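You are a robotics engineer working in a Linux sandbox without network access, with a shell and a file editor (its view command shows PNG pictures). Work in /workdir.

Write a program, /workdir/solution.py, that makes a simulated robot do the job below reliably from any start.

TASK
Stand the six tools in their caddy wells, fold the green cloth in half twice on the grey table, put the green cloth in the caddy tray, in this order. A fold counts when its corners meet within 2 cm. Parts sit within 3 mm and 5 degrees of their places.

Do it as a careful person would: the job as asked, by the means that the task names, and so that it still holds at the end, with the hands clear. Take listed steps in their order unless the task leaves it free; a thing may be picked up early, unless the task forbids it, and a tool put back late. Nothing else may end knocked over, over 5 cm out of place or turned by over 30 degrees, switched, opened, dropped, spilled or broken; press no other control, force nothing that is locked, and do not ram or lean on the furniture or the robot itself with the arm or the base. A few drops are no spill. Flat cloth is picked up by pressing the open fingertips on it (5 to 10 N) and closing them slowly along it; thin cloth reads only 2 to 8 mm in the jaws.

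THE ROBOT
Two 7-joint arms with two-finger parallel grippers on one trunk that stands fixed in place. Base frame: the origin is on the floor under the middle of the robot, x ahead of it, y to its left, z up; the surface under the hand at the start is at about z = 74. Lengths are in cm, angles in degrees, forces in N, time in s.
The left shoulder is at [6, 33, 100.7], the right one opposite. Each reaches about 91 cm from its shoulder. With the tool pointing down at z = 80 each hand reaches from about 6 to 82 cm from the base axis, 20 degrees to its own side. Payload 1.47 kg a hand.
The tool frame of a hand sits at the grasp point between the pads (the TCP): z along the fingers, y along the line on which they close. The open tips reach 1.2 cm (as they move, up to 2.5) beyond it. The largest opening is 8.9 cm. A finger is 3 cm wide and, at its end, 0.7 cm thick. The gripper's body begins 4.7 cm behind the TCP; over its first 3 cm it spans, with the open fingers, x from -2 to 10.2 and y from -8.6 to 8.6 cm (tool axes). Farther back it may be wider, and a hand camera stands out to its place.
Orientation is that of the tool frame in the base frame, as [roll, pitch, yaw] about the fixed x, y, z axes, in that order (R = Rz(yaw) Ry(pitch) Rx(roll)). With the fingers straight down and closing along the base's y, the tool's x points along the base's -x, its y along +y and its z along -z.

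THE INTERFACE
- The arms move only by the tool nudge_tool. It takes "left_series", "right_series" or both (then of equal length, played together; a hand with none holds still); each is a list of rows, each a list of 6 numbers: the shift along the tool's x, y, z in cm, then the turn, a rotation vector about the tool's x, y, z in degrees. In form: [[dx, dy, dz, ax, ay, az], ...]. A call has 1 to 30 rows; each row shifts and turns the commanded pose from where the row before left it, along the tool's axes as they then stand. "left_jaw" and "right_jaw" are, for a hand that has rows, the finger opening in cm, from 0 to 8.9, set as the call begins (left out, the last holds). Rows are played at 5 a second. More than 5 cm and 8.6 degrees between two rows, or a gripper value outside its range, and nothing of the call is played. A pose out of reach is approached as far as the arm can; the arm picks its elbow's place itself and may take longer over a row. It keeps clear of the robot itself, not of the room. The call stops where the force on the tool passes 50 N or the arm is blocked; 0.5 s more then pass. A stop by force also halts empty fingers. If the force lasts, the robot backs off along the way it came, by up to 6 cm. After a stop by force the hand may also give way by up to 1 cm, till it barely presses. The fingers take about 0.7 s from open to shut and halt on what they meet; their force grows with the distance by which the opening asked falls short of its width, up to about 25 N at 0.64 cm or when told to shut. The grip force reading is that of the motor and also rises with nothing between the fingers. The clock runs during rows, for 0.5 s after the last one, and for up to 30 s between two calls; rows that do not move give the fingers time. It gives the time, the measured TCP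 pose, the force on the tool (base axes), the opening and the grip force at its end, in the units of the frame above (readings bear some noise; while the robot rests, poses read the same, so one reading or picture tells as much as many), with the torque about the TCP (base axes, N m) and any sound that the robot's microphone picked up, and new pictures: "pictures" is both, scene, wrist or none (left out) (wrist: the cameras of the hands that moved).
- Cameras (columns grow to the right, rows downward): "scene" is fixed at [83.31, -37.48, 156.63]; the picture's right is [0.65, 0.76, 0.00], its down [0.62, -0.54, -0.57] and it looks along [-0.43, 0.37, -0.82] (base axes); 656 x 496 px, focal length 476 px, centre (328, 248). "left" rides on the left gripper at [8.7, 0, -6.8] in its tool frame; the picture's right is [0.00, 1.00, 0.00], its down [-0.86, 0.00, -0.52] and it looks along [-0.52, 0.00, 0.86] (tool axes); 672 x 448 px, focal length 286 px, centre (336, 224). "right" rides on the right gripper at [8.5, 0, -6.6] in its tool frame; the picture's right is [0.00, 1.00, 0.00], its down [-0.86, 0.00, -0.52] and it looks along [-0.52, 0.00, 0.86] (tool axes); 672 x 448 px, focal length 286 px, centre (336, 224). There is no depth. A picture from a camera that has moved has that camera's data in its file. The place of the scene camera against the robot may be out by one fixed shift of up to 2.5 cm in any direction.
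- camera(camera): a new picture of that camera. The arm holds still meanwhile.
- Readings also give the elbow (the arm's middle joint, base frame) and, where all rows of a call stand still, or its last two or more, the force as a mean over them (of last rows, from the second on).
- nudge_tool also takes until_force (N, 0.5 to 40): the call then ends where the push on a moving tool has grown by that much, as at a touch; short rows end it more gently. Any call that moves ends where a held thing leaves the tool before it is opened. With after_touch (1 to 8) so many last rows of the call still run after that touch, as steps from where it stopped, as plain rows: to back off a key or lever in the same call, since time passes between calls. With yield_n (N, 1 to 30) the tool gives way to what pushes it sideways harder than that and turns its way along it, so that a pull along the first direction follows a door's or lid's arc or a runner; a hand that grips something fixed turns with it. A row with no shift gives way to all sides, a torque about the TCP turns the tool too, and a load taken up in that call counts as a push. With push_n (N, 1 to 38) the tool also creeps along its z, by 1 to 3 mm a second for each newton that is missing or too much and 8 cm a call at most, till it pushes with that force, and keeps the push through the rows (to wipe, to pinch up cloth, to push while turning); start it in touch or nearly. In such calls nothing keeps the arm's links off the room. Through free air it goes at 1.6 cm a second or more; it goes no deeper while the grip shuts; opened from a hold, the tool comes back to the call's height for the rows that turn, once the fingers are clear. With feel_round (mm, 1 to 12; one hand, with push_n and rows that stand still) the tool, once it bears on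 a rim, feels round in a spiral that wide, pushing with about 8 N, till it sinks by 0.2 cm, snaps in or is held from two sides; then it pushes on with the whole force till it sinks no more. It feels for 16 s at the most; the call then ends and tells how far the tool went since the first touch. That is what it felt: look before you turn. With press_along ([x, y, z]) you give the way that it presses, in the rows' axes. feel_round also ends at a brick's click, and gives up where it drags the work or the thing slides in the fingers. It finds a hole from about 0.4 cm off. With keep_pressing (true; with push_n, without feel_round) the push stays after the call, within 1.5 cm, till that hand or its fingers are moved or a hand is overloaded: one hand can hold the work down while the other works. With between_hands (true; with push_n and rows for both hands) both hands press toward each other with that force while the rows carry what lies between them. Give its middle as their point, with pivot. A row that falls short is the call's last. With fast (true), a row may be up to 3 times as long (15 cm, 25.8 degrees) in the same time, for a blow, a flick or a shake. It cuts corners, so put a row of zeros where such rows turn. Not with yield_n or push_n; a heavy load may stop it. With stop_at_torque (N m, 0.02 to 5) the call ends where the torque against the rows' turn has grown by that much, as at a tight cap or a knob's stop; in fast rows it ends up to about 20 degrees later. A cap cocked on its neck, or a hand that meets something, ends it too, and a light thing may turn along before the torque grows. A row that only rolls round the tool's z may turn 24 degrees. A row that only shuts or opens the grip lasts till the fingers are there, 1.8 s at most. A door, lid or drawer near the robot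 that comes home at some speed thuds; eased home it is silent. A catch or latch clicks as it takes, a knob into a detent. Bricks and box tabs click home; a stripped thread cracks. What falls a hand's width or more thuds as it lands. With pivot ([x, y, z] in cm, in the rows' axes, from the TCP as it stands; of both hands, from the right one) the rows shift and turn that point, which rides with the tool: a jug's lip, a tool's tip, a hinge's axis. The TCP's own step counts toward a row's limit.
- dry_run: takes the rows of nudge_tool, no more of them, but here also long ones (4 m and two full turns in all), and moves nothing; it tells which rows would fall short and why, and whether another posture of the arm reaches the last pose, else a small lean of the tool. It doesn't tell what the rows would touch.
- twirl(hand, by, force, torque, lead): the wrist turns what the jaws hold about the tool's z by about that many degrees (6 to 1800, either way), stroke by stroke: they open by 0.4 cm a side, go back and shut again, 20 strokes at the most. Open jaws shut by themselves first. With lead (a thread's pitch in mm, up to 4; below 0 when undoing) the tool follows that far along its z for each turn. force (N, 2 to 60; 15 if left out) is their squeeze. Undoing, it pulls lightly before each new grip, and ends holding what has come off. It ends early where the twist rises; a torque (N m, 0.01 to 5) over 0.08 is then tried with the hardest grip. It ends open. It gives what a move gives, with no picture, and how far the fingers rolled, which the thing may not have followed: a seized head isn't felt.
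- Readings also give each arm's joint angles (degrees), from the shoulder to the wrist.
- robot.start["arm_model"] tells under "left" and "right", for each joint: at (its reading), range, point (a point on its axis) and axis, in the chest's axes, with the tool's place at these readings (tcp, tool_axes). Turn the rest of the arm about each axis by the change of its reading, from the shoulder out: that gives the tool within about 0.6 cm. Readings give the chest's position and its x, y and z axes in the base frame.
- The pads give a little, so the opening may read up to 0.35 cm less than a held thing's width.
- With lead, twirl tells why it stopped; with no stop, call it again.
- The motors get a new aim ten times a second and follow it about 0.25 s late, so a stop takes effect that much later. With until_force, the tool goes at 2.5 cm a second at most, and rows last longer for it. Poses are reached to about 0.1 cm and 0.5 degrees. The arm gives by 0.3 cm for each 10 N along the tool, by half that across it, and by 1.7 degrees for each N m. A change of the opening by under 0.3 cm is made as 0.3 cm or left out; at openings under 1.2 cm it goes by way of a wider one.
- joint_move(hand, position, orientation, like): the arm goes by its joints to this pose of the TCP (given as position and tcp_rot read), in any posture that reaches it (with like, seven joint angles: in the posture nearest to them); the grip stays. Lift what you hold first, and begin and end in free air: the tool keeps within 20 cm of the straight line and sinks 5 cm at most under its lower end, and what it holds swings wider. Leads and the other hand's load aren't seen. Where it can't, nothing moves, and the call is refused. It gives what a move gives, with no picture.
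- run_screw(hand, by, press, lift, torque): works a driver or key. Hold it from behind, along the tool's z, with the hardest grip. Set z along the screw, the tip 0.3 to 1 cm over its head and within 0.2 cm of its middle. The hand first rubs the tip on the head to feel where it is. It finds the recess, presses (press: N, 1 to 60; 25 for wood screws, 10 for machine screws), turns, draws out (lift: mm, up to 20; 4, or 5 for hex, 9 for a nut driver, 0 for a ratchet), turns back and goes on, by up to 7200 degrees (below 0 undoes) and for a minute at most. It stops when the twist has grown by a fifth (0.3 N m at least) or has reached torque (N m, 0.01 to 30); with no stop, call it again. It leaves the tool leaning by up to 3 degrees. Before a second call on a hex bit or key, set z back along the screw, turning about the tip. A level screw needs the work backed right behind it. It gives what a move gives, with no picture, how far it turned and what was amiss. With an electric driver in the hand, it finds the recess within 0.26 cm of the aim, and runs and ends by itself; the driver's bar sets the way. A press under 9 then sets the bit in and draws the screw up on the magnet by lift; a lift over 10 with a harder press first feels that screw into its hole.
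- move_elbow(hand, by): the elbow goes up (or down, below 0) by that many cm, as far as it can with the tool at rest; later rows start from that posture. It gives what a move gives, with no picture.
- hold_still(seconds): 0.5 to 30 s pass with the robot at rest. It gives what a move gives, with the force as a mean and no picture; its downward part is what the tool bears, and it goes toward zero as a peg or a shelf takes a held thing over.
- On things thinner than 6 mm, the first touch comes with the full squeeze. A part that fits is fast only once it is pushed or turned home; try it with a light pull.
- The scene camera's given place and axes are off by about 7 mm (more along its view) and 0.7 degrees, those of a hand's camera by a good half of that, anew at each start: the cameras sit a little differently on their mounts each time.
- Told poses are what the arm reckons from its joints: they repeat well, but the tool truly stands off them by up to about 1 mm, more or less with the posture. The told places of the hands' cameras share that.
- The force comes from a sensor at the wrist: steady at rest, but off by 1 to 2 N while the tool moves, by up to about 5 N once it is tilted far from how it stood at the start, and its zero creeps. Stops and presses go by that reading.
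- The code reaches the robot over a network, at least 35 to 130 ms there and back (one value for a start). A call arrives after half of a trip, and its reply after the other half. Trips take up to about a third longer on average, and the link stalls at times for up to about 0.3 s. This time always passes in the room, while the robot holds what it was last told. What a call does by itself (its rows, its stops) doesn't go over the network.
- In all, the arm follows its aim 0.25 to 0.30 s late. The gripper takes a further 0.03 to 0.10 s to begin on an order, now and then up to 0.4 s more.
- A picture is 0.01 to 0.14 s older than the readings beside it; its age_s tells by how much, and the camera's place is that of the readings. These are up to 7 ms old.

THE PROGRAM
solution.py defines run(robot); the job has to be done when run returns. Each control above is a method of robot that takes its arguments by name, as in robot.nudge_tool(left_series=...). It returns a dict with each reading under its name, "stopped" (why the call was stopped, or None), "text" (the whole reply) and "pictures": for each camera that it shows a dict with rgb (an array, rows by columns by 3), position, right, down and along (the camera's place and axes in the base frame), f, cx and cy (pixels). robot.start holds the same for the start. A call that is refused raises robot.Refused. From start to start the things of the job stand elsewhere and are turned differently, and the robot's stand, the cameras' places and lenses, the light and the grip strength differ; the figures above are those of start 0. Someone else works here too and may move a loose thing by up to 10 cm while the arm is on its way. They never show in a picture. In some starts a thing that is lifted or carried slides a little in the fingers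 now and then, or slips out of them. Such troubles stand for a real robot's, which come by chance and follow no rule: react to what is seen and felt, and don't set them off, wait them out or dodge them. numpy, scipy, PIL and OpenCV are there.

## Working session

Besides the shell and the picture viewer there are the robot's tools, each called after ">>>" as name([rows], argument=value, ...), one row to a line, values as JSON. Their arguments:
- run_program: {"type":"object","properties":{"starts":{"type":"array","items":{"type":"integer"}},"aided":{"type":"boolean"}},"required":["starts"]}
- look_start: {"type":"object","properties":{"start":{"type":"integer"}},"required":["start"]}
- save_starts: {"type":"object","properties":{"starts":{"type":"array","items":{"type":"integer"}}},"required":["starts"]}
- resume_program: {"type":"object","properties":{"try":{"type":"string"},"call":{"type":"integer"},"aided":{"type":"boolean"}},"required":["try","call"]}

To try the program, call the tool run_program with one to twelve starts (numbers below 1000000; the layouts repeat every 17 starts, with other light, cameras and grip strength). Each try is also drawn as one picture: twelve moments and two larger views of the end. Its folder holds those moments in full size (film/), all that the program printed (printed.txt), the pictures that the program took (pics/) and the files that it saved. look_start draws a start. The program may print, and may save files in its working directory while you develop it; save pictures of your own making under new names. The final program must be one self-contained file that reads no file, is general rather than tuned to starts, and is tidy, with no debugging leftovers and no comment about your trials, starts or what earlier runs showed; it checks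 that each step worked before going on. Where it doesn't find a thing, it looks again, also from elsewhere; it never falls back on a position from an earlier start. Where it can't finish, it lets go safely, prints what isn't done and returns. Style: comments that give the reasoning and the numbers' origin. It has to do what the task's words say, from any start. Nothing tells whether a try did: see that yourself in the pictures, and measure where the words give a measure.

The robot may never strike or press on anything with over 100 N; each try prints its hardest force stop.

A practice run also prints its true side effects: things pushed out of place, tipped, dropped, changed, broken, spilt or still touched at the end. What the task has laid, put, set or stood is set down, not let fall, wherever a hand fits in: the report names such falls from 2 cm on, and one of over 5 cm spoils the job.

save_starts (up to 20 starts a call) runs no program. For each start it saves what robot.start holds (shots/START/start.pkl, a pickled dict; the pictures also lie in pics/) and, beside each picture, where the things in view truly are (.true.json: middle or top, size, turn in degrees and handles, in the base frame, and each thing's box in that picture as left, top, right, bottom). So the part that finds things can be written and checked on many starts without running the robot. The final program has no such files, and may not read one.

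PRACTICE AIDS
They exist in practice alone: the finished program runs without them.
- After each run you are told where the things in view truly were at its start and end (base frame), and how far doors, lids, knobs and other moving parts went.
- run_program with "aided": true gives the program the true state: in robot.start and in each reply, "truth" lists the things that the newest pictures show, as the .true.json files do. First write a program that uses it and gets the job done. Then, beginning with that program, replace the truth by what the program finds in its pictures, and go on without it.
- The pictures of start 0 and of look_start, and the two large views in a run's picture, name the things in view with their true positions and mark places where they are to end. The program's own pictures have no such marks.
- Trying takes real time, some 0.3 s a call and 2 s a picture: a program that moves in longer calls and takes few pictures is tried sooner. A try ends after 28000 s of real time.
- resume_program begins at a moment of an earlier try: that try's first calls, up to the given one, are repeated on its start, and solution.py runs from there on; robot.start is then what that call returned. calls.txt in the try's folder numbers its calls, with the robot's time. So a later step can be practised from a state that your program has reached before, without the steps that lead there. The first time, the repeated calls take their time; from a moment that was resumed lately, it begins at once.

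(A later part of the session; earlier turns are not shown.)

```bash
cd /workdir && cat src/cloth_see.py src/tool_do.py dev/logger.py dev/m_all.py dev/build.py
```

```text
# ---------------------------------------------------------------------------
# Seeing the cloth
# ---------------------------------------------------------------------------

CLOTH = 31.5   # the side of the square cloth, measured lying flat
SPACING = 0.1  # cm between the points of an outline


def greenness(view):
    """About 0.33 on the cloth, 0.17 where it shines, and near 0 on grey and on teal."""
    r, g, b = cv2.split(cv2.GaussianBlur(view.rgb, (0, 0), 0.8))
    return (g - np.maximum(r, b)) / (g + 0.12)


def fit_line(points):
    middle = points.mean(axis=0)
    direction = np.linalg.svd(points - middle, full_matrices=False)[2][0]
    return middle, direction * np.sign(direction @ (points[-1] - points[0]))


def crossing(a, u, b, v):
    return a + u * ((b - a) @ across(v)) / (u @ across(v))


class Corner:
    """A jutting point of the cloth's outline, with the two edges that run from it."""

    def __init__(self, outline, index):
        steps = np.arange(int(36 / SPACING))
        count = len(outline.points)
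        lines, self.lengths, wobble = [], [], 0.0
        for way in (1, -1):
            arm = outline.points[(index + way * steps) % count]
            seen = outline.seen[(index + way * steps) % count]
            middle, direction = fit_line(arm[4:26])
            wobble = max(wobble, np.std((arm[4:26] - middle) @ across(direction)))
            lines.append((middle, direction))
            self.lengths.append(self._straight_length(arm, seen))
        self.edges = [direction for _, direction in lines]
        self.angle = np.degrees(np.arccos(np.clip(self.edges[0] @ self.edges[1], -1, 1)))
        self.inward = unit(self.edges[0] + self.edges[1])
        self.index, self.point = index, outline.points[index]
        meeting = crossing(*lines[0], *lines[1]) if 25 < self.angle < 150 else self.point
        blunt = dist(meeting, self.point)
        if blunt < 0.5:
            self.point = meeting
        # A corner of the cloth itself that lies flat is square, sharp and straight-edged;
        # what a fold makes of the outline seldom is all three. Under 1 is a sure one.
        self.doubt = np.linalg.norm([(self.angle - 90) / 9, blunt / 0.55, wobble / 0.06])

    @staticmethod
    def _straight_length(arm, seen):
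        """How far the outline runs on without a bend."""
        end = 10
        while end + 5 < len(arm) and seen[end:end + 5].all():
            chord = arm[end + 5] - arm[3]
            if np.abs((arm[3:end + 5] - arm[3]) @ across(unit(chord))).max() > 0.12 + 0.028 * np.linalg.norm(chord):
                break
            end += 5
        return dist(arm[end], arm[0])


class Box:
    """A rectangle round an outline's points, leaving out the few that jut most. Its length lies along `way`."""

    def __init__(self, points, way):
        self.way, self.axes = way, np.array([way, across(way)])
        low, high = np.percentile(points @ self.axes.T, (7, 93), axis=0)
        self.middle, self.size = (low + high) / 2 @ self.axes, high - low
        self.length, self.width = self.size
        self.points = (points - self.middle) @ self.axes.T
        self.off = np.abs((np.abs(self.points) - self.size / 2).max(axis=1))
        self.misfit = self.off.max()

    def to_base(self, local):
        return self.middle + np.asarray(local, float) @ self.axes

    def edge(self, axis, end, round_about, within, at=None):
        """Where the outline truly crosses that axis at one end (1 or -1), by a line through a stretch of it."""
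        out, along = self.points[:, axis], self.points[:, 1 - axis]
        stretch = (end * out > 0) & (np.abs(along - round_about) < within)
        return np.polyval(np.polyfit(along[stretch], out[stretch], 1), round_about if at is None else at)

    def corner(self, *ends):
        """Where the two sides at a corner would meet, and how far short of that the cloth ends."""
        at = np.array(ends) * self.size / 2
        meeting = np.array([self.edge(k, ends[k], at[1 - k] - 6 * ends[1 - k], 3, at[1 - k]) for k in (0, 1)])
        return meeting, np.linalg.norm(self.points - meeting, axis=1).min()

    def corners(self):
        """The four corners in turn, how blunt each is, and the side from each to the next; the first is the back."""
        corners, blunt = map(np.array, zip(*(self.corner(*ends) for ends in ((-1, -1), (-1, 1), (1, 1), (1, -1)))))
        return corners, blunt, np.linalg.norm(corners - np.roll(corners, -1, axis=0), axis=1)


class Outline:
    """The edge of the largest green patch in a view, as it lies on the level z."""

    def __init__(self, view, z):
        self.view, self.z = view, z
        self.green = greenness(view)
        fine = cv2.resize(self.green, None, fx=3, fy=3, interpolation=cv2.INTER_LINEAR) > 0.14
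        contours = cv2.findContours(fine.astype(np.uint8), cv2.RETR_EXTERNAL, cv2.CHAIN_APPROX_NONE)[0]
        self.area, self.corners, self.whole = 0.0, [], False
        if not contours or max(map(cv2.contourArea, contours)) < 9 * 300:
            return
        points = view.on_plane((max(contours, key=cv2.contourArea)[:, 0] - 1) / 3, z)
        points = ndimage.gaussian_filter1d(points, 2.0, axis=0, mode="wrap")
        run = np.r_[0, np.cumsum(np.linalg.norm(np.diff(points, axis=0), axis=1))]
        self.points = np.column_stack([np.interp(np.arange(0, run[-1], SPACING), run, c) for c in points.T])
        x, y = self.points.T
        self.area = (x @ np.roll(y, -1) - y @ np.roll(x, -1)) / 2
        if self.area < 0:
            self.points, self.area = self.points[::-1], -self.area
        self.middle = (self.points.min(axis=0) + self.points.max(axis=0)) / 2
        moments = cv2.moments(self.points.astype(np.float32))
        self.centre = np.array([moments["m10"], moments["m01"]]) / moments["m00"]

        # The edge isn't the cloth's own at the picture's border or beside the black fingers.
        pixels = view.pixels(on_level(self.points, z))
        black = (cv2.blur(view.rgb.max(axis=2), (3, 3)) < 0.3) & (self.green < 0.1)
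        black = cv2.morphologyEx(black.astype(np.uint8), cv2.MORPH_OPEN, np.ones((5, 5)))
        self.seen = view.inside(pixels) & (sample(cv2.dilate(black, np.ones((9, 9))), pixels) == 0)
        self.whole = self.seen.mean() > 0.99

        ahead = np.roll(self.points, -18, axis=0) - self.points
        behind = self.points - np.roll(self.points, 18, axis=0)
        bend = wrap(heading(ahead.T) - heading(behind.T))
        clear = ndimage.minimum_filter1d(self.seen, 31, mode="wrap")
        peaks = (bend == ndimage.maximum_filter1d(bend, 31, mode="wrap")) & (bend > 35) & clear
        self.corners = [Corner(self, i) for i in np.flatnonzero(peaks)]

    def covers(self, points):
        """For each point on the table, whether the cloth lies there."""
        return sample(self.green, self.view.pixels(on_level(points, self.z))) > 0.14

    def agreement(self, other, point):
        """The share of the spots round the point, as far as the other outline's view shows them, on which both agree."""
        spots = point + np.array(list(itertools.product(np.arange(-4, 4.1, 0.5), repeat=2)))
        pixels = other.view.pixels(on_level(spots, self.z))
        spots = spots[other.view.inside(pixels) & (sample(other.view.clear, pixels) > 0.5)]
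        return np.mean(self.covers(spots) == other.covers(spots))

    def between(self, a, b):
        """The edge from one corner to another, the shorter way round, and the way into the cloth from it."""
        steps = int(wrap(b.index - a.index, len(self.points)))
        edge = self.points[(a.index + np.sign(steps) * np.arange(abs(steps))) % len(self.points)]
        return edge, np.sign(steps) * across(unit(b.point - a.point))

    def box(self, way):
        """The rectangle that fits the edge best, with its first axis about along `way`."""
        boxes = [Box(self.points, towards(heading(way) + turn)) for turn in np.arange(-44, 45, 4)]
        rough = min(boxes, key=lambda box: box.off.mean()).way
        boxes = [Box(self.points, towards(heading(rough) + turn)) for turn in np.arange(-3, 3.1, 0.5)]
        return min(boxes, key=lambda box: box.off.mean())


# ---------------------------------------------------------------------------
# Standing the tools in their wells
# ---------------------------------------------------------------------------

class ToolWork:
    def __init__(self, place):
        self.place, self.arms, self.tools = place, place.arms, place.tools
        self.hand = "left"

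    def others(self, tool):
        return [other for other in self.tools if other is not tool and other.foot is not None]

    def obstacles(self, tool):
        return np.vstack([np.zeros((0, 4))] + [other.balls() for other in self.others(tool)])

    def in_well(self, tool):
        return tool.foot is not None and tool.standing() and dist(tool.foot[:2], self.place.caddy.well(tool.well)) < 0.5

    def take_hand(self, *points):
        """Work with the hand whose arm is about half stretched (48 cm) at the points; keep it if in doubt."""
        def strain(hand):
            return max(abs(dist(xy[:2], SHOULDER[hand][:2]) - 48) for xy in points)

        if strain(self.hand) > max(17, strain(OTHER[self.hand])):
            self.hand = OTHER[self.hand]
        self.place.park(OTHER[self.hand])
        return self.hand

    def look_down(self, xy):
        """Two views of a place, 16 cm apart, so that what one tool hides in one shows in the other."""
        hand = self.take_hand(xy)
        yaw = free_yaw(hand, xy, self.place.caddy.yaw + 90 * round((self.arms.pose(hand)[3] - self.place.caddy.yaw) / 90))[0]
        arm = heading(xy - SHOULDER[hand][:2])
        yaw = arm + SIDE[hand] * np.clip(SIDE[hand] * (yaw - arm), 60, 300)
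        return [self.place.look(hand, aimed(on_level(xy + aside * towards(yaw + 90), RIM), 100, yaw, off=20))
                for aside in (-8, 8)]

    def survey(self):
        """Bring the places of the caddy and of all tools up to date."""
        place = self.place
        views = self.look_down(place.caddy.middle)
        caddy = place.follow_caddy(self.hand, views)
        if caddy is None:
            place.find_caddy()
            views = self.look_down(place.caddy.middle)
            caddy = place.follow_caddy(self.hand, views)
        if caddy is None:
            raise Setback("I lost sight of the caddy")
        for tool in self.tools:
            if tool.foot is not None and place.caddy.outside(tool.foot[:2]) < 0:
                tool.foot = on_level(caddy.to_base(place.caddy.to_own(tool.foot[:2])), tool.foot[2])
        place.caddy = caddy
        for tool in self.tools:
            self.locate(tool, views, 12)
        for side in ((0, -20), (16, -4), (-16, -4), (0, 20)):
            missing = [tool for tool in self.tools if tool.foot is None]
            if missing:
                views = self.look_down(caddy.to_base(side))
                for tool in missing:
                    self.locate(tool, views, 30)

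    def locate(self, tool, views, reach):
        """Look for the tool where it was and, if it isn't there, all over the views."""
        caddy, match = self.place.caddy, Match(tool, views, self.others(tool))
        fit = (0.0, None, UP)
        if self.in_well(tool) and match.likeness(tool.foot, UP, tool.sunk) > 0.6 * tool.usual:
            return
        if tool.foot is not None and tool.standing():
            fit = match.upright(tool.foot[:2], caddy)
        log('  locate', tool.name, fit[0], fit[1], *DEV_truth(self, tool))  # DEV
        if fit[0] < tool.usual - 0.15:
            fit = max(fit, match.search(caddy, self.place.table, reach), key=lambda fit: fit[0])
            log('  search', tool.name, *fit)  # DEV
        _, tool.foot, tool.axis = fit if fit[0] > 0.7 * tool.usual else (0.0, None, UP)
        tool.sunk = caddy.sunk(tool.foot) if tool.foot is not None and tool.standing() else 0.0

    def grip_yaws(self, tool, hand, feet, opening):
        """A yaw at each of two places of the tool's foot, with room round the fingers, and as like as can be.

        The arm's own small errors cancel if the hand doesn't turn in between.
        """
        balls, yaws = self.obstacles(tool), SIDE[hand] * np.arange(-60, 400, 7.5)
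        merits = []
        for foot in feet:
            arm = heading(foot[:2] - SHOULDER[hand][:2])
            room = np.array([hand_clearance(pose(foot, foot[2] + tool.grip, yaw), opening, balls) for yaw in yaws])
            merits.append(np.minimum(room, 1.2) - 0.1 * np.maximum(np.abs(SIDE[hand] * (yaws - arm) - 180) - 130, 0)
                          - 0.0005 * np.abs(yaws - self.arms.pose(hand)[3]))
        merit = merits[0][:, None] + merits[1] - 0.008 * np.abs(yaws[:, None] - yaws)
        first, second = np.unravel_index(merit.argmax(), merit.shape)
        log('yaws', yaws[first], yaws[second], merits[0][first], merits[1][second])  # DEV
        return yaws[first], yaws[second]

    def low_way(self, tool, start, end):
        """The lowest way for the held tool between two poses that clears the other tools by 0.7 cm."""
        balls = self.obstacles(tool)
        vias = [(start[:2] + end[:2]) / 2] + [self.place.caddy.to_base((u, w)) for u in range(-8, 9, 2) for w in range(-12, 10, 3)]
        vias.sort(key=lambda via: dist(start[:2], via) + dist(via, end[:2]))
        all_known = len(self.others(tool)) == len(self.tools) - 1
        for z in RIM + tool.grip + np.arange(1.5, 10 * all_known, 2.0):
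            for via in vias:
                way = np.array([at_height(start, z), pose(via, z, (start[3] + end[3]) / 2), at_height(end, z)])
                poses = [a + t * (b - a) for a, b in zip(way, way[1:]) for t in np.linspace(0, 1, 12)]
                low = balls[balls[:, 2] > z - tool.grip - 0.7]
                if all(np.all(np.linalg.norm(low[:, :2] - p[:2], axis=1) > tool.radius + 0.9)
                       and hand_clearance(p, 2 * tool.radius, balls) > 0.5 for p in poses):
                    return list(way)
        return [at_height(p, CLEAR + tool.grip) for p in (start, end)]

    def sight_well(self, tool, hand, yaw):
        """The well's middle, seen from the same pose over it as the tool will be: the camera's errors cancel."""
        place = self.place
        view = place.look(hand, pose(place.caddy.well(tool.well), CLEAR, yaw))
        for other in self.others(tool):
            other.blot(view, view.clear)
        caddy = place.follow_caddy(hand, [view])
        if caddy is None or dist(caddy.well(tool.well), place.caddy.well(tool.well)) > 0.8:
            raise Setback("the caddy isn't where it was")
        log('  well', place.caddy.well(tool.well), caddy.well(tool.well), well_middle(view, caddy, tool.well))  # DEV
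        return well_middle(view, caddy, tool.well)

    def pick(self, tool, hand, yaw, opening):
        """Take the standing tool from above."""
        place, arms = self.place, self.arms
        # Look again from above it and from round it: it may have been moved while the hand came.
        for z in (CLEAR, tool.foot[2] + tool.grip):
            p = pose(tool.foot, z, yaw)
            if z == CLEAR:
                place.go(**{hand: place.way_to(hand, p)}, jaw=opening, rest=1, look=True)
            else:
                place.go(**{hand: [at_height(p, CLEAR - 1), p]}, step=1.5, until_force=4, rest=1, look=True)
            if dist(arms.pose(hand)[:3], p[:3]) > 0.4:
                raise Setback("the hand doesn't get to the " + tool.name)
            match = Match(tool, [place.view(hand)], self.others(tool))
            likeness, foot, _ = match.adjust(tool.foot, UP, np.eye(3)[:2], sunk=tool.sunk)
            log('  pick', z, likeness, foot, foot - tool.foot, *DEV_truth(self, tool))  # DEV
            if likeness < tool.usual * (0.75 if z == CLEAR else 0.5) or dist(foot, tool.foot) > 0.7:
                raise Setback("the " + tool.name + " isn't where it was")
            if z == CLEAR:
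                tool.foot = foot
        arms.stay([hand], jaw=max(2 * tool.radius - 1.5, 0), pictures="wrist")
        if not self.holding(tool, hand):
            raise Setback("the fingers missed the " + tool.name)

    def holding(self, tool, hand):
        """The blower's rubber gives by up to 1 cm; empty fingers shut 1.5 cm further than the tool is wide."""
        return -1.25 < self.arms.gap(hand) - 2 * tool.radius < 0.5

    def in_hand(self, tool, hand, foot, along):
        """Where the last picture shows the held tool's foot (tool axes), if it has moved along that axis only."""
        R, tips = self.arms.tool_axes(hand), self.arms.pose(hand)[:3]
        match = Match(tool, [self.place.view(hand)])
        for step in (0.6, 0.2):
            likeness, found, _ = match.adjust(tips + R @ foot, -R[:, 2], [R[:, along]], step=step)
            foot = (found - tips) @ R
        log('  in hand', likeness, foot - (0, 0, tool.grip), 'tips', tips, *DEV_truth(self, tool))  # DEV
        if likeness < 0.4 or not self.holding(tool, hand):
            raise Setback("the " + tool.name + " isn't in the hand")
        return foot

    def seat(self, tool, hand, over, below):
        """Lower the tool, whose foot is `below` the fingertips, into the well under the pose `over`."""
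        arms = self.arms

        def seated():
            log('  depth', arms.pose(hand)[2] - below - FLOOR)  # DEV
            return arms.pose(hand)[2] - below < FLOOR + 0.8

        # The chamfer leads the foot in from 0.2 cm off. The light caddy would be dragged along by
        # a tool that slid on its rim, so the tool is lifted between the places that are tried.
        for shift in [np.zeros(2), *(0.25 * towards(np.array([0, 180, 60, 240, 120, 300])).T)]:
            p = pose(over[:2] + shift, RIM + below + 0.5, over[3])
            self.place.go(**{hand: [at_height(arms.pose(hand), max(arms.pose(hand)[2], p[2])), p]}, step=1)
            arms.move(**{hand: at_height(p, FLOOR + tool.grip - 0.7)}, step=0.2, until_force=3)
            if not seated():
                arms.call("nudge_tool", **{hand + "_series": [[0, 0, 0.02, 0, 0, 0]] * 10}, push_n=6, yield_n=1)
            if seated():
                return True
        return False

    def stand(self, tool):
        """Take one standing tool to its well."""
        place, arms = self.place, self.arms
        well = on_level(place.caddy.well(tool.well), FLOOR)
        hand, opening = self.take_hand(tool.foot, well), 2 * tool.radius + 1.6
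        yaws = self.grip_yaws(tool, hand, (tool.foot, well), opening)
        well[:2] = self.sight_well(tool, hand, yaws[1])
        self.pick(tool, hand, yaws[0], opening)
        foot = self.in_hand(tool, hand, np.array([0, 0, tool.grip]), along=0)
        way = self.low_way(tool, pose(tool.foot, 0, yaws[0]), pose(well, 0, yaws[1]))
        place.go(**{hand: way}, step=2, rest=1, look=True)
        below = np.clip(self.in_hand(tool, hand, foot, along=2)[2], tool.grip, tool.grip + 1.5)
        if self.seat(tool, hand, way[-1], below):
            tool.foot, tool.sunk = well, RIM - FLOOR
        else:
            # It sits askew in the fingers or the caddy has moved: stand it where it stood and begin anew.
            place.go(**{hand: [at_height(p, p[2] + below - tool.grip) for p in way[::-1]]}, step=2)
            arms.move(**{hand: at_height(way[0], tool.foot[2] + below - 1)}, step=0.3, until_force=3)
        self.let_go(hand)

    def let_go(self, hand):
        """Open just enough to clear the tool, and not its neighbours, and rise."""
        arms = self.arms
        arms.stay([hand], jaw=min(arms.gap(hand) + 2, OPEN))
        arms.move(**{hand: at_height(arms.pose(hand), max(arms.pose(hand)[2], CLEAR))}, step=2)

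    def run(self):
        tries = {tool: 0 for tool in self.tools}
        for _ in range(12):
            try:
                self.survey()
                to_do = [tool for tool in self.tools if not self.in_well(tool) and tool.foot is not None and tool.standing()]
                if not to_do:
                    break
                tool = min(to_do, key=lambda tool: tries[tool] // 3)
                tries[tool] += 1
                log('==', tool.name)  # DEV
                self.stand(tool)
            except Setback as setback:
                print('setback', str(setback)[-60:], self.arms.robot.n)  # DEV
                log('SETBACK', setback)  # DEV
                self.let_go(self.hand)
        print([tool.name for tool in self.tools if not self.in_well(tool)])

import time as _time, pickle as _pickle
np.set_printoptions(precision=2, suppress=True, linewidth=200)
_logf = open('log.txt', 'w', buffering=1)
def log(*a): print(*a, file=_logf)
class Logged:
    """development only: logs every call, keeps the pictures"""
    def __init__(s, robot):
        s._r = robot; s.start = robot.start; s.Refused = robot.Refused; s.n = 0; s.tr = robot.start.get('truth', []); s.last = robot.start
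        s.t0 = _time.time()
    def truth(s, name):
        for t in s.tr:
            if t['name'] == name: return t
    def __getattr__(s, name):
        def f(**a):
            t = _time.time()
            r = getattr(s._r, name)(**a)
            s.n += 1
            if 'truth' in r: s.tr = r['truth']
            if 'left_position' in r: s.last = r
            hs = [h for h in ('left', 'right') if h + '_series' in a or a.get('hand') == h]
            o = ' '.join('%s=%s' % (k, v) for k, v in a.items() if not k.endswith('series') and k != 'pictures')
            st = (r.get('stopped') or '')
            st = 'TOUCH' if 'as much as was asked' in st else st[:90]
            log('  #%d %s w%.0f t%s %s %s' % (s.n, name[:5], _time.time() - s.t0, r.get('time_s'), o, st),
                  *['| %s %s %s F%s g%s %s j7 %s' % (h[0], np.round(Arms.pose(type('A', (Arms,), {'reading': r, '__init__': lambda s: None})(), h), 2).tolist(), len(a.get(h + '_series', [])), r.get(h + '_force'), r.get(h + '_finger_gap'), r.get(h + '_grip_force'), r[h + '_joint angles'][6]) for h in hs if h + '_position' in r])
            known = ('left_', 'right_', 'chest', 'time_s', 'left joints', 'right joints', 'stopped in', 'stops so far')
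            for l in r['text'].split('\n'):
                if not l.startswith(known) and l != 'taken': log('      >', l[:260])
            if r.get('pictures'):
                d = {k: v for k, v in s.last.items() if k not in ('pictures', 'text')}
                d['truth'] = s.tr
                d['pictures'] = {c: {**p, 'rgb': cv2.imencode('.png', np.ascontiguousarray(p['rgb'][..., ::-1]))[1]} for c, p in r['pictures'].items()}
                _pickle.dump(d, open('r%03d.pkl' % s.n, 'wb'))
                c = s.truth('green cloth')
                if c: log('      cloth', c.get('own_corners'), c.get('lies_open'), c.get('top_z'))
            return r
        return f
def DEV_truth(s, tool):
    t = s.arms.robot.truth(tool.name)
    return ('T', t['centre'], t['tilt']) if t else ()
def DEV_corners(s):
    t = s.arms.robot.truth('green cloth')
    return np.array(t['own_corners']) if t else None
def DEV_square(s, middle, way):
    c = DEV_corners(s)
    if c is None: return ()
    l = (c[:, :2] - middle) @ np.array([way, across(way)]).T
    return 'in', np.round(np.c_[15.3 - np.abs(l), c[:, 2] - 74.1], 1).tolist()
def DEV_pinch(s, poses):
    c = DEV_corners(s)
    if c is None: return
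    for h, p in poses.items():
        d = np.linalg.norm(c[:, :2] - p[:2], axis=1); k = d.argmin()
        log('  PINCH', h[0], 'ABCD'[k], '%.1f' % d[k], 'closing off diag %.0f' % abs(wrap(p[3] + 90 - heading(p[:2] - c[k, :2]), 180)), 'lean %.0f' % np.linalg.norm(p[4:]))
def DEV_meet(s):
    c = DEV_corners(s)
    if c is None: return ''
    d = np.linalg.norm(c[:, None] - c, axis=2)
    return 'MEET ' + str(np.round(np.sort(d[np.triu_indices(4, 1)]), 1).tolist())
def DEV_state(s, outline, box):
    c = DEV_corners(s); extra = []
    if s.folds:
        extra = [np.array([box.length, box.width, box.misfit]), DEV_meet(s), s.place.caddy.to_own(box.middle)]
        if c is not None:
            l = np.c_[(c[:, :2] - box.middle) @ box.axes.T, c[:, 2] - TABLE]
            log('  corners', np.round(l[np.argsort(-l[:, 2])], 1).tolist())
    if c is not None and not s.folds and outline.area > 850:
        # how far each true corner is from where a square through the others would put it
        try:
            ideal = [box.corner(*e) for e in ((-1, -1), (-1, 1), (1, 1), (1, -1))]
            pts = np.array([box.to_base(m) for m, _ in ideal])
            log('  ears', *['%s%.1f/%.1f' % ('ABCD'[k], np.linalg.norm(pts - c[k, :2], axis=1).min(), ideal[np.linalg.norm(pts - c[k, :2], axis=1).argmin()][1]) for k in range(4)])
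        except Exception: pass
    log('== %s' % ('spread', 'fold1', 'fold2')[s.folds], round(outline.area), *extra, s.arms.robot.n)
def DEV_shot(s, label):
    s.arms.stay(['right'], 1, pictures='wrist'); c = DEV_corners(s)
    if c is not None: log('**', label, s.arms.gap('right'), DEV_meet(s), np.round(c - s.arms.pose('right')[:3], 1).tolist(), s.arms.reading['right_joint angles'], s.arms.robot.n)
def DEV_aim(s, ends):
    C = DEV_corners(s)
    if C is None: return
    line = ends[1] - ends[0]; a, b = (C[:, :2] - np.mean(ends, axis=0)) @ line, (C[:, :2] - np.mean(ends, axis=0)) @ across(line)
    pairs = [(int(np.argmax(k * a + b)), int(np.argmax(k * a - b))) for k in (-1, 1)]
    log('** aim1', *['%.1f' % ((e - C[list(p), :2].mean(0)) @ across(unit(line))) for e, p in zip(ends, pairs)])
def DEV_layers(s, box):
    c = DEV_corners(s)
    if c is None: return ''
    l = np.c_[(c[:, :2] - box.middle) @ box.axes.T, c[:, 2] - TABLE]; l = l[np.argsort(-l[:, 2])]
    if s.folds == 2: return ' '.join(str(np.round(p - l[3], 1)) for p in l[:3]) + ' max ' + DEV_meet(s).split()[-1][:-1]
    return ' '.join(str(np.round(p[0] - p[-1], 1)) for p in (l[l[:, 1] > 0], l[l[:, 1] < 0]) if len(p))
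STRICT = True

STRICT = False; LIMIT = 900
def run(robot):
    place = Workplace(Logged(robot))
    place.find_caddy()
    for hand in ("right", "left"):
        place.calibrate(hand)
    ToolWork(place).run()
    log('TOOLS DONE', place.arms.reading['time_s'])
    c = ClothWork(place); step = c.step
    def limited(n):
        if place.arms.reading['time_s'] > LIMIT + 100 * c.folds: raise GiveUp('time')
        return step(n)
    c.step = limited
    try:
        c.run()
        print('DONE'); log('DONE', place.arms.reading['time_s'])
    except (Setback, GiveUp) as e:
        print('END', e); log('END', e)
    except Exception as e:
        import traceback; log('CRASH', traceback.format_exc()); print('CRASH', e)
"""build.py main.py [modules..]  -> dev solution;  build.py final -> final"""
import sys
MODS=['motion','view','caddy','tool_see','cloth_see','work','tool_do','cloth_do']
import os
s=''.join(open(f'src/{n}.py').read() for n in MODS if os.path.exists(f'src/{n}.py'))
if sys.argv[1]=='final':
    s+=open('src/main.py').read()
    s=''.join(l for l in s.splitlines(True) if not l.rstrip().endswith('# DEV'))
else:
    s+=open('dev/logger.py').read()+open(sys.argv[1]).read()
open('solution.py','w').write(s); compile(s,'solution.py','exec'); print(len(s.splitlines()),'lines')
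```

```bash
cd /workdir && sed -n 445,470p src/cloth_do.py; cat src/caddy.py src/tool_see.py; cat dev/base1.py dev/mk.py dev/r1.py dev/s4.sh dev/crop.py
```

```text
        y = hands.line - overhang
        yaws = hands.lift_side_by_side(hands.start + (4 if way > 0 else 22), y, TABLE + 35, 0.5 if hold.by_side else 2)
        wide = arms.pose("right")
        wide[1] = y - 44
        arms.move(right=wide, step=0.35, until_force=1.5)
        hands.check_grip()
        apart = dist(arms.pose("left")[:3], arms.pose("right")[:3]) - 0.6
        # Held along a side it hangs 30 cm deep, held across (38 cm apart) 22 cm. Then it
        # will lie as a triangle, and the left hand has to get at its corner again.
        hang = np.interp(apart, (31, 38), (29.5, 23))
        way = -1 if apart > 28.5 else way
        log('STRETCH', apart, arms.gap('left'), arms.gap('right'), way, 'side' if hold.by_side else 'tips')  # DEV
        x = hands.start + (hang + 4) * (way > 0)
        path = [(-hang - 4, hang + 2), (-hang - 1, hang - 1), (-hang / 2, hang / 2 - 0.5), (0, 3.3)]
        ends = {"left": np.array([x, y]), "right": np.array([x, y - apart])}
        hands.lay(ends, yaws, way * AHEAD, [(on, TABLE + z, 0) for on, z in path], step=2.5)
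        # Each corner sticks down out of its pinch. It's set down with a move toward the other hand, so that it's laid outward.
        landing = ((2, {"left": 0.8, "right": 3.3}), (0, {"left": 0.6, "right": 0.6}))
        hands.carry(**{hand: [in_reach(hand, pose(ends[hand] + sway * RIGHT, TABLE + z[hand], yaws[hand])) for sway, z in landing]
                       for hand in HANDS}, step=1)
        hands.press_open(3, {hand: 1.5 * way * AHEAD - SIDE[hand] * (overhang - 2.7) * RIGHT for hand in HANDS})
        hands.where, hands.laid_at = np.array([x - way * hang / 2, y - apart / 2]), x

    def fetch(self, outline):
        """With the right hand alone, lift the cloth by a tip and draw it out toward the left hand."""
        hands, caddy, options = self.hands, self.hands.place.caddy, []


# ---------------------------------------------------------------------------
# Seeing the caddy
#
# Its own frame: the origin in its middle, the first axis across it and the
# second from the tray toward the wells. Its sizes are measured in close views.
# ---------------------------------------------------------------------------

RIM = TABLE + 2.4    # the top of the tray's walls and of the block of wells
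FLOOR = TABLE + 0.4  # the floor of the tray and of the wells
HALF_WIDTH, HALF_LENGTH = 10.3, 15.3
TRAY_MIDDLE, TRAY_HALF = (0.0, -5.0), 9.9
# Middle and radius of each well, from the narrowest to the widest.
WELLS = [(-6.42, 7.2, 0.91), (-0.41, 7.2, 1.11), (6.01, 7.2, 1.38),
         (-6.42, 12.2, 1.62), (-0.41, 12.2, 2.12), (6.01, 12.2, 2.52)]
WELL_POINTS = 30


def caddy_edges():
    """Points on the caddy's edges, and the way from the dark to the light side at each."""
    ring = towards(np.arange(WELL_POINTS) * 360 / WELL_POINTS).T
    # What shows of a well is the lower edge of its chamfer, 0.2 cm down.
    points = [on_level((u, w) + radius * ring, RIM - 0.2) for u, w, radius in WELLS]
    normals = [ring] * len(WELLS)
    for normal in towards(np.arange(0, 360, 90)).T:
        out, half = (abs(v) @ (HALF_WIDTH, HALF_LENGTH) for v in (normal, across(normal)))
        along = np.arange(1.2 - half, half - 1.2, 0.5)
        points.append(on_level(out * normal + along[:, None] * across(normal), RIM))
        normals.append(np.tile(normal, (len(along), 1)))
    return np.vstack(points), np.vstack(normals)


EDGE_POINTS, EDGE_NORMALS = caddy_edges()


class Caddy:
    def __init__(self, place):
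        self.place = np.array(place, float)  # x, y, yaw
        self.middle, self.yaw = self.place[:2], self.place[2]
        self.axes = np.array([towards(self.yaw), towards(self.yaw + 90)])

    def to_base(self, local):
        return self.middle + np.asarray(local, float) @ self.axes

    def to_own(self, xy):
        return (np.asarray(xy, float) - self.middle) @ self.axes.T

    def well(self, index):
        return self.to_base(WELLS[index][:2])

    def corners(self):
        return self.to_base(np.array([(1, 1), (-1, 1), (-1, -1), (1, -1)]) * (HALF_WIDTH, HALF_LENGTH))

    def outside(self, xy):
        """How far the points lie outside the caddy (below 0: over it)."""
        over = np.abs(self.to_own(xy)) - (HALF_WIDTH, HALF_LENGTH)
        return np.linalg.norm(np.maximum(over, 0), axis=-1) + np.minimum(over.max(axis=-1), 0)

    def sunk(self, xy):
        """How deep a thing that stands at that place is in a well."""
        return RIM - FLOOR if any(dist(xy[:2], self.well(k)) < 0.5 for k in range(len(WELLS))) else 0.0

    def level(self, xy):
        """The height of what a thing stands on at that place."""
        if self.outside(xy) > 0:
            return TABLE
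        return FLOOR if self.to_own(xy)[1] < TRAY_MIDDLE[1] + TRAY_HALF else RIM - self.sunk(xy)

    def edges(self):
        return np.c_[self.to_base(EDGE_POINTS[:, :2]), EDGE_POINTS[:, 2]], EDGE_NORMALS @ self.axes


def spot_caddy(view, near=None):
    """The caddy's rough place in a view, by sliding its edges over the view as seen from above."""
    cell = 0.3
    centre, half, yaws = ((44.0, 5.0), 48, np.arange(0, 360, 3)) if near is None else (
        near.middle, 22, near.yaw + np.arange(-3, 3.1, 1.5))
    steps = np.arange(-half, half, cell)
    grid = np.stack(np.meshgrid(centre[0] + steps, centre[1] + steps, indexing="ij"), axis=-1)
    pixels = view.pixels(on_level(grid, RIM))
    slopes = np.array(np.gradient(cv2.GaussianBlur(sample(view.shade, pixels), (0, 0), 0.8)))
    slopes *= view.inside(pixels) / (np.hypot(*slopes) + 0.04)
    best, reach = (0.0, None), int(19 / cell)
    for yaw in yaws:
        points, normals = Caddy((0, 0, yaw)).edges()
        cells = tuple(np.round(points[:, :2].T / cell).astype(int) + reach)
        score = 0.0
        for slope, part in zip(slopes, normals.T):
            kernel = np.zeros((2 * reach + 1,) * 2, np.float32)
            np.add.at(kernel, cells, part / len(points))
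            score = score + cv2.filter2D(slope.astype(np.float32), -1, kernel, borderType=cv2.BORDER_CONSTANT)
        if near is not None:
            score[np.linalg.norm(grid - centre, axis=-1) > 3] = 0
        if score.max() > best[0]:
            best = score.max(), Caddy((*grid.reshape(-1, 2)[score.argmax()], yaw))
    return best


def edge_score(view, caddy):
    """The share of the caddy's edges in the view at which the picture goes from dark to light."""
    points, normals = caddy.edges()
    inner, outer = (view.pixels(points + on_level(way * normals, 0.0)) for way in (-0.25, 0.25))
    shown = view.inside(outer) & (sample(view.clear, outer) > 0.5)
    return np.sum((sample(view.shade, outer) - sample(view.shade, inner))[shown] > 0.08) / max(shown.sum(), 60)


def measure_edges(view, caddy, within):
    """The caddy's edge points that the view shows: which, where and their normals in the picture."""
    points, normals = caddy.edges()
    pixels = view.pixels(points)
    along = view.pixels(points + 0.05 * on_level(across(normals.T).T, 0.0)) - pixels
    sideways = across(along.T).T / (np.linalg.norm(along, axis=1, keepdims=True) + 1e-9)
    found, step = strongest_step(view.shade, pixels, sideways, within)
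    # Seen from an edge's dark side, a well shows its wall and the outline hides its own.
    to_camera = view.origin - points
    shown = (to_camera[:, :2] * normals).sum(axis=1) < -0.04 * to_camera[:, 2]
    good = shown & view.inside(pixels, 6) & (sample(view.clear, pixels) > 0.5) & (step > 0.05)
    return good, found[good], sideways[good]


def fit_caddy(views, edges, caddy, mount, leeway):
    """The caddy's place and the camera's mount that explain the edges best, and the share of edges that fit."""
    def misses(guess):
        points = Caddy(guess[:3]).edges()[0]
        errors = [(guess[3:] - mount) / leeway]
        for view, (which, found, sideways) in zip(views, edges):
            view.set_mount(guess[3:])
            errors.append(((view.pixels(points[which]) - found) * sideways).sum(axis=1))
        return np.concatenate(errors)

    fit = least_squares(misses, np.r_[caddy.place, mount], loss="soft_l1", f_scale=0.3, max_nfev=30)
    errors = misses(fit.x)[6:]
    return Caddy(fit.x[:3]), fit.x[3:], np.sum(np.abs(errors) < 0.6) / max(len(errors), 60)


def trace_caddy(view, caddy, mount, leeway):
    """Draw the caddy onto its edges in one view, ever more closely."""
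    trial = mount
    for within in (5, 3, 2):
        view.set_mount(trial)
        edges = measure_edges(view, caddy, within)
        caddy, trial, share = fit_caddy([view], [edges], caddy, mount, leeway)
    view.set_mount(mount)
    return caddy, edges, share


def well_middle(view, caddy, index):
    """The middle of an empty well by its own rim, which is surer there than the fit of the whole caddy."""
    which, found, sideways = measure_edges(view, caddy, 3)
    own = np.flatnonzero(which) // WELL_POINTS == index
    points = caddy.edges()[0][which][own]

    def misses(shift):
        return np.r_[((view.pixels(points + on_level(shift, 0.0)) - found[own]) * sideways[own]).sum(axis=1), shift / 0.2]

    return caddy.well(index) + least_squares(misses, np.zeros(2), loss="soft_l1", f_scale=0.3).x


# ---------------------------------------------------------------------------
# Seeing the tools
# ---------------------------------------------------------------------------

UP = np.array([0.0, 0.0, 1.0])


class Tool:
    """A round tool, known by its colour and its profile (both measured in close views).

    `profile` lists (height, radius, whether the piece from there up has the
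    tool's colour); `hue` and `spread` are in degrees; `vivid` is the colour's
    saturation; `usual` is the likeness that a clear view of it gives; `grip`
    is how far above the foot the fingertips take it.
    """

    def __init__(self, name, well, hue, spread, vivid, usual, grip, profile):
        self.name, self.well, self.usual, self.grip = name, well, usual, grip
        self.hue, self.spread, self.vivid = hue, spread, vivid
        self.heights, self.radii, self.coloured = np.array(profile, float).T
        self.radius, self.length = self.radii.max(), self.heights[-1]
        self.foot, self.axis = None, UP
        self.sunk = 0.0  # how much of it a well hides

    def standing(self):
        return self.axis[2] > 0.9

    def balls(self, foot=None, axis=None):
        """Balls (x, y, z, radius) that fill the tool's outline: a row of rings of small ones."""
        foot, axis = (self.foot, self.axis) if foot is None else (foot, axis)
        heights = np.linspace(0.2, self.length - 0.2, int(self.length / 0.6))
        points = self.rings(foot, axis, heights, np.interp(heights, self.heights, self.radii) - 0.2, 30)
        return np.c_[points.reshape(-1, 3), np.full(points.size // 3, 0.25)]

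    @staticmethod
    def rings(foot, axis, heights, radii, step):
        side = unit(np.cross(axis, (0.6, 0.8, 0.0) if abs(axis[2]) > 0.7 else UP))
        ring = towards(np.arange(0, 360, step)).T @ np.array([side, np.cross(axis, side)])
        return foot + heights[:, None, None] * axis + radii[:, None, None] * ring

    def colour_map(self, view):
        """1 where a pixel has the tool's colour and 0 where not."""
        if self.name not in view.maps:
            hue, saturation, value = cv2.split(cv2.cvtColor(view.rgb, cv2.COLOR_RGB2HSV))
            vivid = saturation * value / (value + 0.05) / self.vivid
            vivid = np.clip(np.minimum(1.6 * vivid - 0.4, 7 - 4 * vivid), 0, 1)
            near = np.clip(3 - 2 * np.abs(wrap(hue - self.hue)) / self.spread, 0, 1)
            view.maps[self.name] = cv2.GaussianBlur(vivid * near, (0, 0), 0.8)
        return view.maps[self.name]

    def draw(self, view, foot, axis, corner, size, sunk):
        """The tool's coloured pieces as the view would show them, in a window of the picture."""
        rings = self.rings(foot, axis, np.maximum(self.heights, sunk), self.radii, 12)
        # Drawn three times as fine, with four more bits for the corners' places.
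        pixels = np.clip((view.pixels(rings) - corner + 1 / 3) * 48, -1e6, 1e6).astype(np.int32)
        canvas = np.zeros((3 * size[1], 3 * size[0]), np.uint8)
        level = (view.origin - foot) @ axis
        for k in np.argsort(-np.abs(self.heights[1:] + self.heights[:-1] - 2 * level)):
            if self.heights[k + 1] > sunk:
                hull = cv2.convexHull(pixels[k:k + 2].reshape(-1, 2))
                cv2.fillConvexPoly(canvas, hull, 255 * int(self.coloured[k]), 8, 4)
        return cv2.resize(canvas, tuple(size), interpolation=cv2.INTER_AREA).astype(np.float32) / 255

    def blot(self, view, mask):
        """Set the mask to 0 where the view shows this tool."""
        rings = self.rings(self.foot, self.axis, np.maximum(self.heights, self.sunk), self.radii + 0.15, 20)
        pixels = np.clip(view.pixels(rings), -3000, 3000).astype(np.int32)
        for k in range(len(pixels) - 1):
            cv2.fillConvexPoly(mask, cv2.convexHull(pixels[k:k + 2].reshape(-1, 2)), 0.0)


def the_tools():
    """The six tools, those of the wells' far row first: so each can be carried low to its well."""
    return [
        Tool("putty pot", 5, 41, 9, 0.7, 0.95, 2.9, [(0, 2.4, 1), (4.0, 2.4, 1), (4.0, 2.5, 1), (5.0, 2.5, 1)]),
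        Tool("screen spray", 3, 165, 24, 0.45, 0.86, 4.4,
             [(0, 1.5, 0), (2.8, 1.5, 1), (6.2, 1.5, 0), (7.0, 1.5, 0), (7.6, 0.92, 1), (10.2, 0.92, 1)]),
        Tool("air blower", 4, 219, 15, 0.62, 0.93, 4.1,
             [(0, 1.7, 1), (0.7, 2.0, 1), (4.6, 2.0, 1), (5.9, 1.6, 1), (6.8, 0.65, 0), (10.8, 0.22, 0)]),
        Tool("lens fluid bottle", 0, 21, 11, 0.55, 0.7, 2.7,
             [(0, 0.75, 1), (2.3, 0.8, 0), (3.6, 0.8, 1), (3.9, 0.8, 1), (4.3, 0.56, 0), (4.9, 0.56, 0),
              (6.1, 0.35, 0)]),
        Tool("red lens brush", 1, 2, 7, 0.56, 0.85, 3.4,
             [(0, 0.92, 1), (5.5, 1.0, 1), (5.6, 0.82, 1), (6.2, 0.82, 0), (8.2, 1.0, 0), (8.9, 0.7, 0)]),
        Tool("swab tube", 2, 344, 11, 0.38, 0.8, 4.6, [(0, 1.28, 1), (7.2, 1.28, 0), (8.2, 1.3, 0)])]


class Match:
    """One tool against its colour in some views, leaving out the fingers and the other tools."""

    def __init__(self, tool, views, others=()):
        self.tool, self.views = tool, views
        self.masks = [view.clear.copy() for view in views]
        for other in others:
            for view, mask in zip(views, self.masks):
                other.blot(view, mask)

    def likeness_near(self, foot, axis, sunk=0.0):
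        """A function that tells the likeness (1 at best) for poses within about 1 cm of this one."""
        tool, windows = self.tool, []
        ends = foot + np.outer((0, tool.length), axis)
        box = (ends[:, None] + (tool.radius + 1) * np.vstack([np.eye(3), -np.eye(3)])).reshape(-1, 3)
        for view, mask in zip(self.views, self.masks):
            corner = np.clip(view.pixels(box).min(axis=0), 0, view.size).astype(int)
            end = np.clip(view.pixels(box).max(axis=0), 0, view.size).astype(int)
            if min(end - corner) > 4:
                window = slice(corner[1], end[1]), slice(corner[0], end[0])
                windows.append((view, corner, end - corner, mask[window], (tool.colour_map(view) * mask)[window]))

        def likeness(foot, axis):
            both, either = 0.0, 20.0  # a few pixels alone are no match
            for view, corner, size, mask, colour in windows:
                drawn = tool.draw(view, foot, axis, corner, size, sunk)
                both += 2 * float((drawn * colour).sum())
                either += float((drawn * mask).sum() + colour.sum())
            return both / either
        return likeness

    def likeness(self, foot, axis, sunk=0.0):
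        return self.likeness_near(foot, axis, sunk)(foot, axis)

    def adjust(self, foot, axis, shifts, turns=(), step=0.3, sunk=0.0):
        """Shift the tool along `shifts` and turn it about `turns` till it fits best: likeness, foot, axis."""
        likeness, half = self.likeness_near(foot, axis, sunk), self.tool.length / 2
        basis = np.array([np.r_[v, 0, 0, 0] for v in shifts] + [np.r_[0, 0, 0, v] for v in turns], float)

        def moved(amounts):
            change = amounts @ basis
            turned = Rotation.from_rotvec(change[3:] / half).apply(axis)
            return foot + change[:3] + (axis - turned) * half, turned

        start = np.zeros(len(basis))
        options = {"initial_simplex": np.vstack([start, step * np.eye(len(basis))]), "xatol": 0.01, "fatol": 1e-3,
                   "maxfev": 60 * len(basis)}
        fit = minimize(lambda amounts: -likeness(*moved(amounts)), start, method="Nelder-Mead", options=options)
        return (-fit.fun, *moved(fit.x))

    def upright(self, xy, caddy, step=0.3):
        """The best fit of the tool standing near xy."""
        level = caddy.level(xy)
        return self.adjust(on_level(xy, level), UP, np.eye(3)[:2], step=step, sunk=caddy.sunk(xy))

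    def lying(self, foot, axis, step=0.3):
        return self.adjust(foot, axis, np.eye(3), (UP, unit(np.cross(UP, axis))), step)

    def spots(self, view, mask):
        """The pixels where the tool's colour stands out most from what is round it."""
        colour = self.tool.colour_map(view) * mask
        width = view.focal * self.tool.radius / (view.origin[2] - RIM)
        response = cv2.GaussianBlur(colour, (0, 0), 0.6 * width) - cv2.GaussianBlur(colour, (0, 0), 2.5 * width)
        peaks = np.argwhere((response == ndimage.maximum_filter(response, int(2 * width) + 1)) & (response > 0.05))
        return peaks[np.argsort(-response[tuple(peaks.T)])[:4], ::-1]

    def search(self, caddy, table, reach):
        """The best fit on the table within `reach` of the caddy, standing or lying."""
        tool, upright, flat = self.tool, [], []
        marks = np.arange(0.5, tool.length, 1.0)
        marks = marks[tool.coloured[np.searchsorted(tool.heights, marks) - 1] > 0]
        for view, mask in zip(self.views, self.masks):
            places = view.on_plane(4 * np.indices(view.size // 4).transpose(2, 1, 0) + 1.5, TABLE)
            region = np.float32((table.inside(places) > 1) & (caddy.outside(places) < reach))
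            for pixel in self.spots(view, mask * cv2.resize(region, tuple(view.size))):
                level = caddy.level(view.on_plane(pixel, RIM))
                upright += [(on_level(view.on_plane(pixel, level + mark), level), UP) for mark in marks]
                middle = on_level(view.on_plane(pixel, level + tool.radius), level + tool.radius)
                flat += [(middle - np.median(marks) * axis, axis)
                         for axis in on_level(towards(np.arange(0, 360, 20)).T, 0.0)]
        fits = []
        for foot, _ in sorted(upright, key=lambda guess: self.likeness(*guess))[-3:]:
            fits.append(self.upright(self.upright(foot[:2], caddy, step=0.6)[1][:2], caddy))
        if max((fit[0] for fit in fits), default=0.0) < tool.usual - 0.1:
            for foot, axis in sorted(flat, key=lambda guess: self.likeness(*guess))[-4:]:
                likeness, foot, axis = self.lying(*self.lying(foot, axis, step=1.0)[1:])
                # With three more ways to fit, a lying pose has to do a little better.
                if axis[2] < 0.9 and TABLE < foot[2] + axis[2] * tool.length / 2 < RIM + 6:
                    fits.append((likeness - 0.04, foot, axis))
        return max((fit for fit in fits if table.inside(fit[1]) > 0), key=lambda fit: fit[0], default=(0.0, None, UP))
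BIAS = 0.15; FOLD1 = (4.5, 8); SWAY = 2
def guarded(c, f, *a):
    try: return f(c, *a)
    except (ValueError, TypeError, IndexError, c.arms.robot.Refused) as e: log("SETBACK code", repr(e))
    except Setback as s:
        log('SETBACK', s); c.hands.release(); raise GiveUp('stop')
def close(c, hs, opening, push, step=0.75):
    c.arms.stay(hs, 2, push_n=push)
    for g in (*np.arange(opening - step, 1.4, -step), 0): c.arms.stay(hs, 1, jaw=g, push_n=push)
def turned(p, about, by, to):
    R = np.array([towards(by), across(towards(by))]).T
    return pose(to + R @ (p[:2] - about), p[2], p[3] + by, R @ p[4:])
def layers(c, label, u=None):
    """true corners in the order of the stack, from the top, in (u: away from fold 2, v: away from fold 1)"""
    C = DEV_corners(c)[c.stack]; ref = C[1:3].mean(0); u, v = c.u, c.v
    log('**', label, *['%s(%.1f %.1f %.1f)' % ('ABCD'[k], (p - ref)[:2] @ u, (p - ref)[:2] @ v, p[2] - 74.1) for k, p in zip(c.stack, C)],
        'max', DEV_meet(c).split()[-1][:-1], 'g %.2f %.2f' % (c.arms.gap('left'), c.arms.gap('right')), c.arms.robot.n)
def pairs(c, label):
    C = DEV_corners(c); v = -c.fold_way
    log('**', label, *['%s(%.1f %.1f %.1f)' % ('ABCD'[t], (C[t] - C[b])[:2] @ across(v), (C[t] - C[b])[:2] @ v, C[t, 2] - 74.1) for t, b in c.pairs], c.arms.robot.n)
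def to_fold1(c, n=7, allowed=1.3):
    c.allowed = allowed
    for k in range(n):
        o = c.hands.look(0); DEV_state(c, o, o.box(RIGHT)); C = DEV_corners(c)
        try:
            if (ends := c.middle_line(o)) is not None:
                line = ends[1] - ends[0]; a, b = (C[:, :2] - np.mean(ends, axis=0)) @ line, (C[:, :2] - np.mean(ends, axis=0)) @ across(line)
                c.pairs = [(int(np.argmax(s * a + b)), int(np.argmax(s * a - b))) for s in (-1, 1)]
                log('** aim1', *['%.1f' % ((e - C[list(p), :2].mean(0)) @ across(unit(line))) for e, p in zip(ends, c.pairs)])
                c.fold_once(o, ends)
            elif k < n - 1: c.allowed += 0.2 * (o.area > 930); c.spreading.step(o)
        except Setback as s: log('SETBACK', s); c.hands.put_down()
        if c.folds: return True
def bare(robot):
    place = Workplace(Logged(robot)); place.find_caddy()
    for t in place.tools:
        tr = place.arms.robot.truth(t.name)
        if tr: t.foot = on_level(tr['centre'][:2], FLOOR)
    place.calibrate('right')
    c = ClothWork(place)
    c.rng = np.random.default_rng(int(abs(sum(robot.start['left_joint angles']) * 100 + sum(robot.start['right_position']) * 1000)))
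    return c
def see(c):
    o = c.hands.look(c.folds); return o, o.box(c.fold_way)
def shot(c, label, both=False):
    c.arms.stay(['right'], 1, pictures='both' if both else 'wrist'); rel(c, label)
def rel(c, label):
    """corners from the top of the stack, along u (the carry) and v (toward the open edge), from the lowest"""
    C = DEV_corners(c)[c.stack]; ref = C[3]
    log('**', label, *['%s(%.1f %.1f %.1f)' % ('ABCD'[k], (p - ref)[:2] @ c.u, (p - ref)[:2] @ c.v, p[2] - 74.1) for k, p in zip(c.stack[:3], C)],
        'ABCD'[c.stack[3]], 'moved (%.1f %.1f)' % ((ref - c.ref0)[:2] @ c.u, (ref - c.ref0)[:2] @ c.v), 'max', DEV_meet(c).split()[-1][:-1], 'g %.2f' % c.arms.gap('right'), c.arms.robot.n)
def order(c, box, u):
    C = DEV_corners(c); c.u, c.v = u, -box.way
    s = (C[:, :2] - box.middle) @ u; a, b = np.flatnonzero(s < 0), np.flatnonzero(s > 0)
    c.stack = [*a[np.argsort(C[a, 2])], *b[np.argsort(-C[b, 2])]]; c.ref0 = C[c.stack[3]]
"""mk.py RUN main.py : dev build for resuming RUN, with the calibration from its log"""
from lib import *
import subprocess
run='runs/'+sys.argv[1]
L=[l for l in open(run+'/log.txt') if l.startswith('calibrated')][-1]
place=np.array(re.findall(r'\[([^\]]*)\]',L)[0].split(),float).tolist(); near,left=map(float,L.split()[-2:])
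head=f'''
def resumed(robot):
    place = Workplace(Logged(robot))
    place.caddy = Caddy({place})
    place.mount = {{'left': np.array({mount_of(run,'left').tolist()}), 'right': np.array({mount_of(run).tolist()})}}
    place.table.near, place.table.left = {near}, {left}
    for t in place.tools: t.foot = on_level(place.caddy.well(t.well), FLOOR)
    return place, ClothWork(place)
def snap(c, label):
    c.arms.stay(['right'], 1, pictures='wrist')
    log('**', label, DEV_meet(c), DEV_corners(c).tolist(), c.arms.robot.n)
'''
open('dev/_main.py','w').write(head+open(sys.argv[2]).read())
subprocess.run(['python3','dev/build.py','dev/_main.py'])
def run(robot):
    global FILM, NOLAY
    FILM = NOLAY = True
    place, c = resumed(robot); c.folds, c.fold_way = 1, -AHEAD; c.hands.where = np.array([47, c.hands.line - 17])
    global STEPS; STEPS = 7
    def stop(*a): raise GiveUp('deviation')
    c.spreading.step = c.middle_line = c.hands.put_down = stop
    try: c.run(); log('DONE')
    except (Setback, GiveUp) as e: log('SETBACK', e)
for d in runs/$1_start*; do echo "--- ${d#runs/}: $(grep '== spread' $d/log.txt | awk '{printf "%s ",$3}') $(grep '  ears' $d/log.txt | tail -1 | cut -c7-)"; sed -n '/^TOOLS DONE/,$p' $d/log.txt | grep -E '^\*\*|SETBACK|CRASH|at edge|^END|^DONE' | sed -E 's/^\*\* //; s/ +/ /g; s/\[ /[/g; s/ \]/]/g; s/\[\[.*\]\] \[.*\]//; s/MEET \[.* ([0-9.]+)\]/max \1/; s/([0-9]\.[0-9][0-9])[0-9]+/\1/g; s/^ at edge (\S+) (\S+) \[.*/over \1 \2/; s/^edge (\S+).*/edge \1/' | grep -v '^over -[0-9][0-9]' | awk '{printf "%s%s", $0, (/^(aim|over|gripped|lifted|elbow|edge|laid)/?" | ":"\n")}'; done | grep -v '^$'
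"""crop.py cols scale run:calls[:cams] ... : crop round the green"""
from lib import *
import os, cv2
ims=[]; S=int(os.environ.get('S',400))
for a in sys.argv[2:]:
    parts=a.split(':')+['','']
    for run in sorted(glob.glob('runs/'+parts[0])):
        if parts[1].startswith('@'): sel=[int(l.split()[-1]) for l in open(run+'/log.txt') if l.startswith('** '+parts[1][1:])]
        else: sel=[n for t in parts[1].split(',') for n in range(int(t.partition('-')[0]),int(t.partition('-')[2] or t)+1)]
        for n in sel:
            if not glob.glob(f'{run}/r{n:03d}.pkl'): continue
            d=load(f'{run}/r{n:03d}.pkl')
            for cam,p in d['pictures'].items():
                if cam[0] not in (parts[2] or 'r'): continue
                f=cv2.GaussianBlur(p['rgb'].astype(np.float32)/255,(0,0),1); m=((f[...,1]-np.maximum(f[...,0],f[...,2]))/(f[...,1]+.12)>0.2).astype(np.uint8)
                m=cv2.morphologyEx(m,cv2.MORPH_OPEN,np.ones((5,5)))
                if not m.any(): continue
                x,y,w,h=cv2.boundingRect(m); r=max(w,h)*0.56; s=S/2/r
                M=np.array([[s,0,S/2-s*(x+w/2)],[0,s,S/2-s*(y+h/2)]])
                im=cv2.warpAffine(np.ascontiguousarray(p['rgb'][...,::-1]),M,(S,S),flags=cv2.INTER_CUBIC); im=np.clip(im*1.25,0,255).astype(np.uint8)
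                t=truth(d,'green cloth')
                if t:
                    for j,C in enumerate(np.array(t['own_corners'])):
                        v=C-p['position']; q=np.array([p['cx'],p['cy']])+p['f']*np.array([v@p['right'],v@p['down']])/(v@p['along']); q=M@np.r_[q,1]
                        cv2.circle(im,tuple(q.astype(int)),2,(0,0,255),-1); cv2.putText(im,'ABCD'[j],tuple((q+(4,-4)).astype(int)),0,0.4,(0,0,200),1)
                cv2.putText(im,run[5:8]+' s'+run[14:]+' #%d'%n+cam[0],(3,13),0,0.45,(0,0,0),1); ims.append(im)
grid(ims,int(sys.argv[1]),1,'viz/a.png'); print(len(ims))
```

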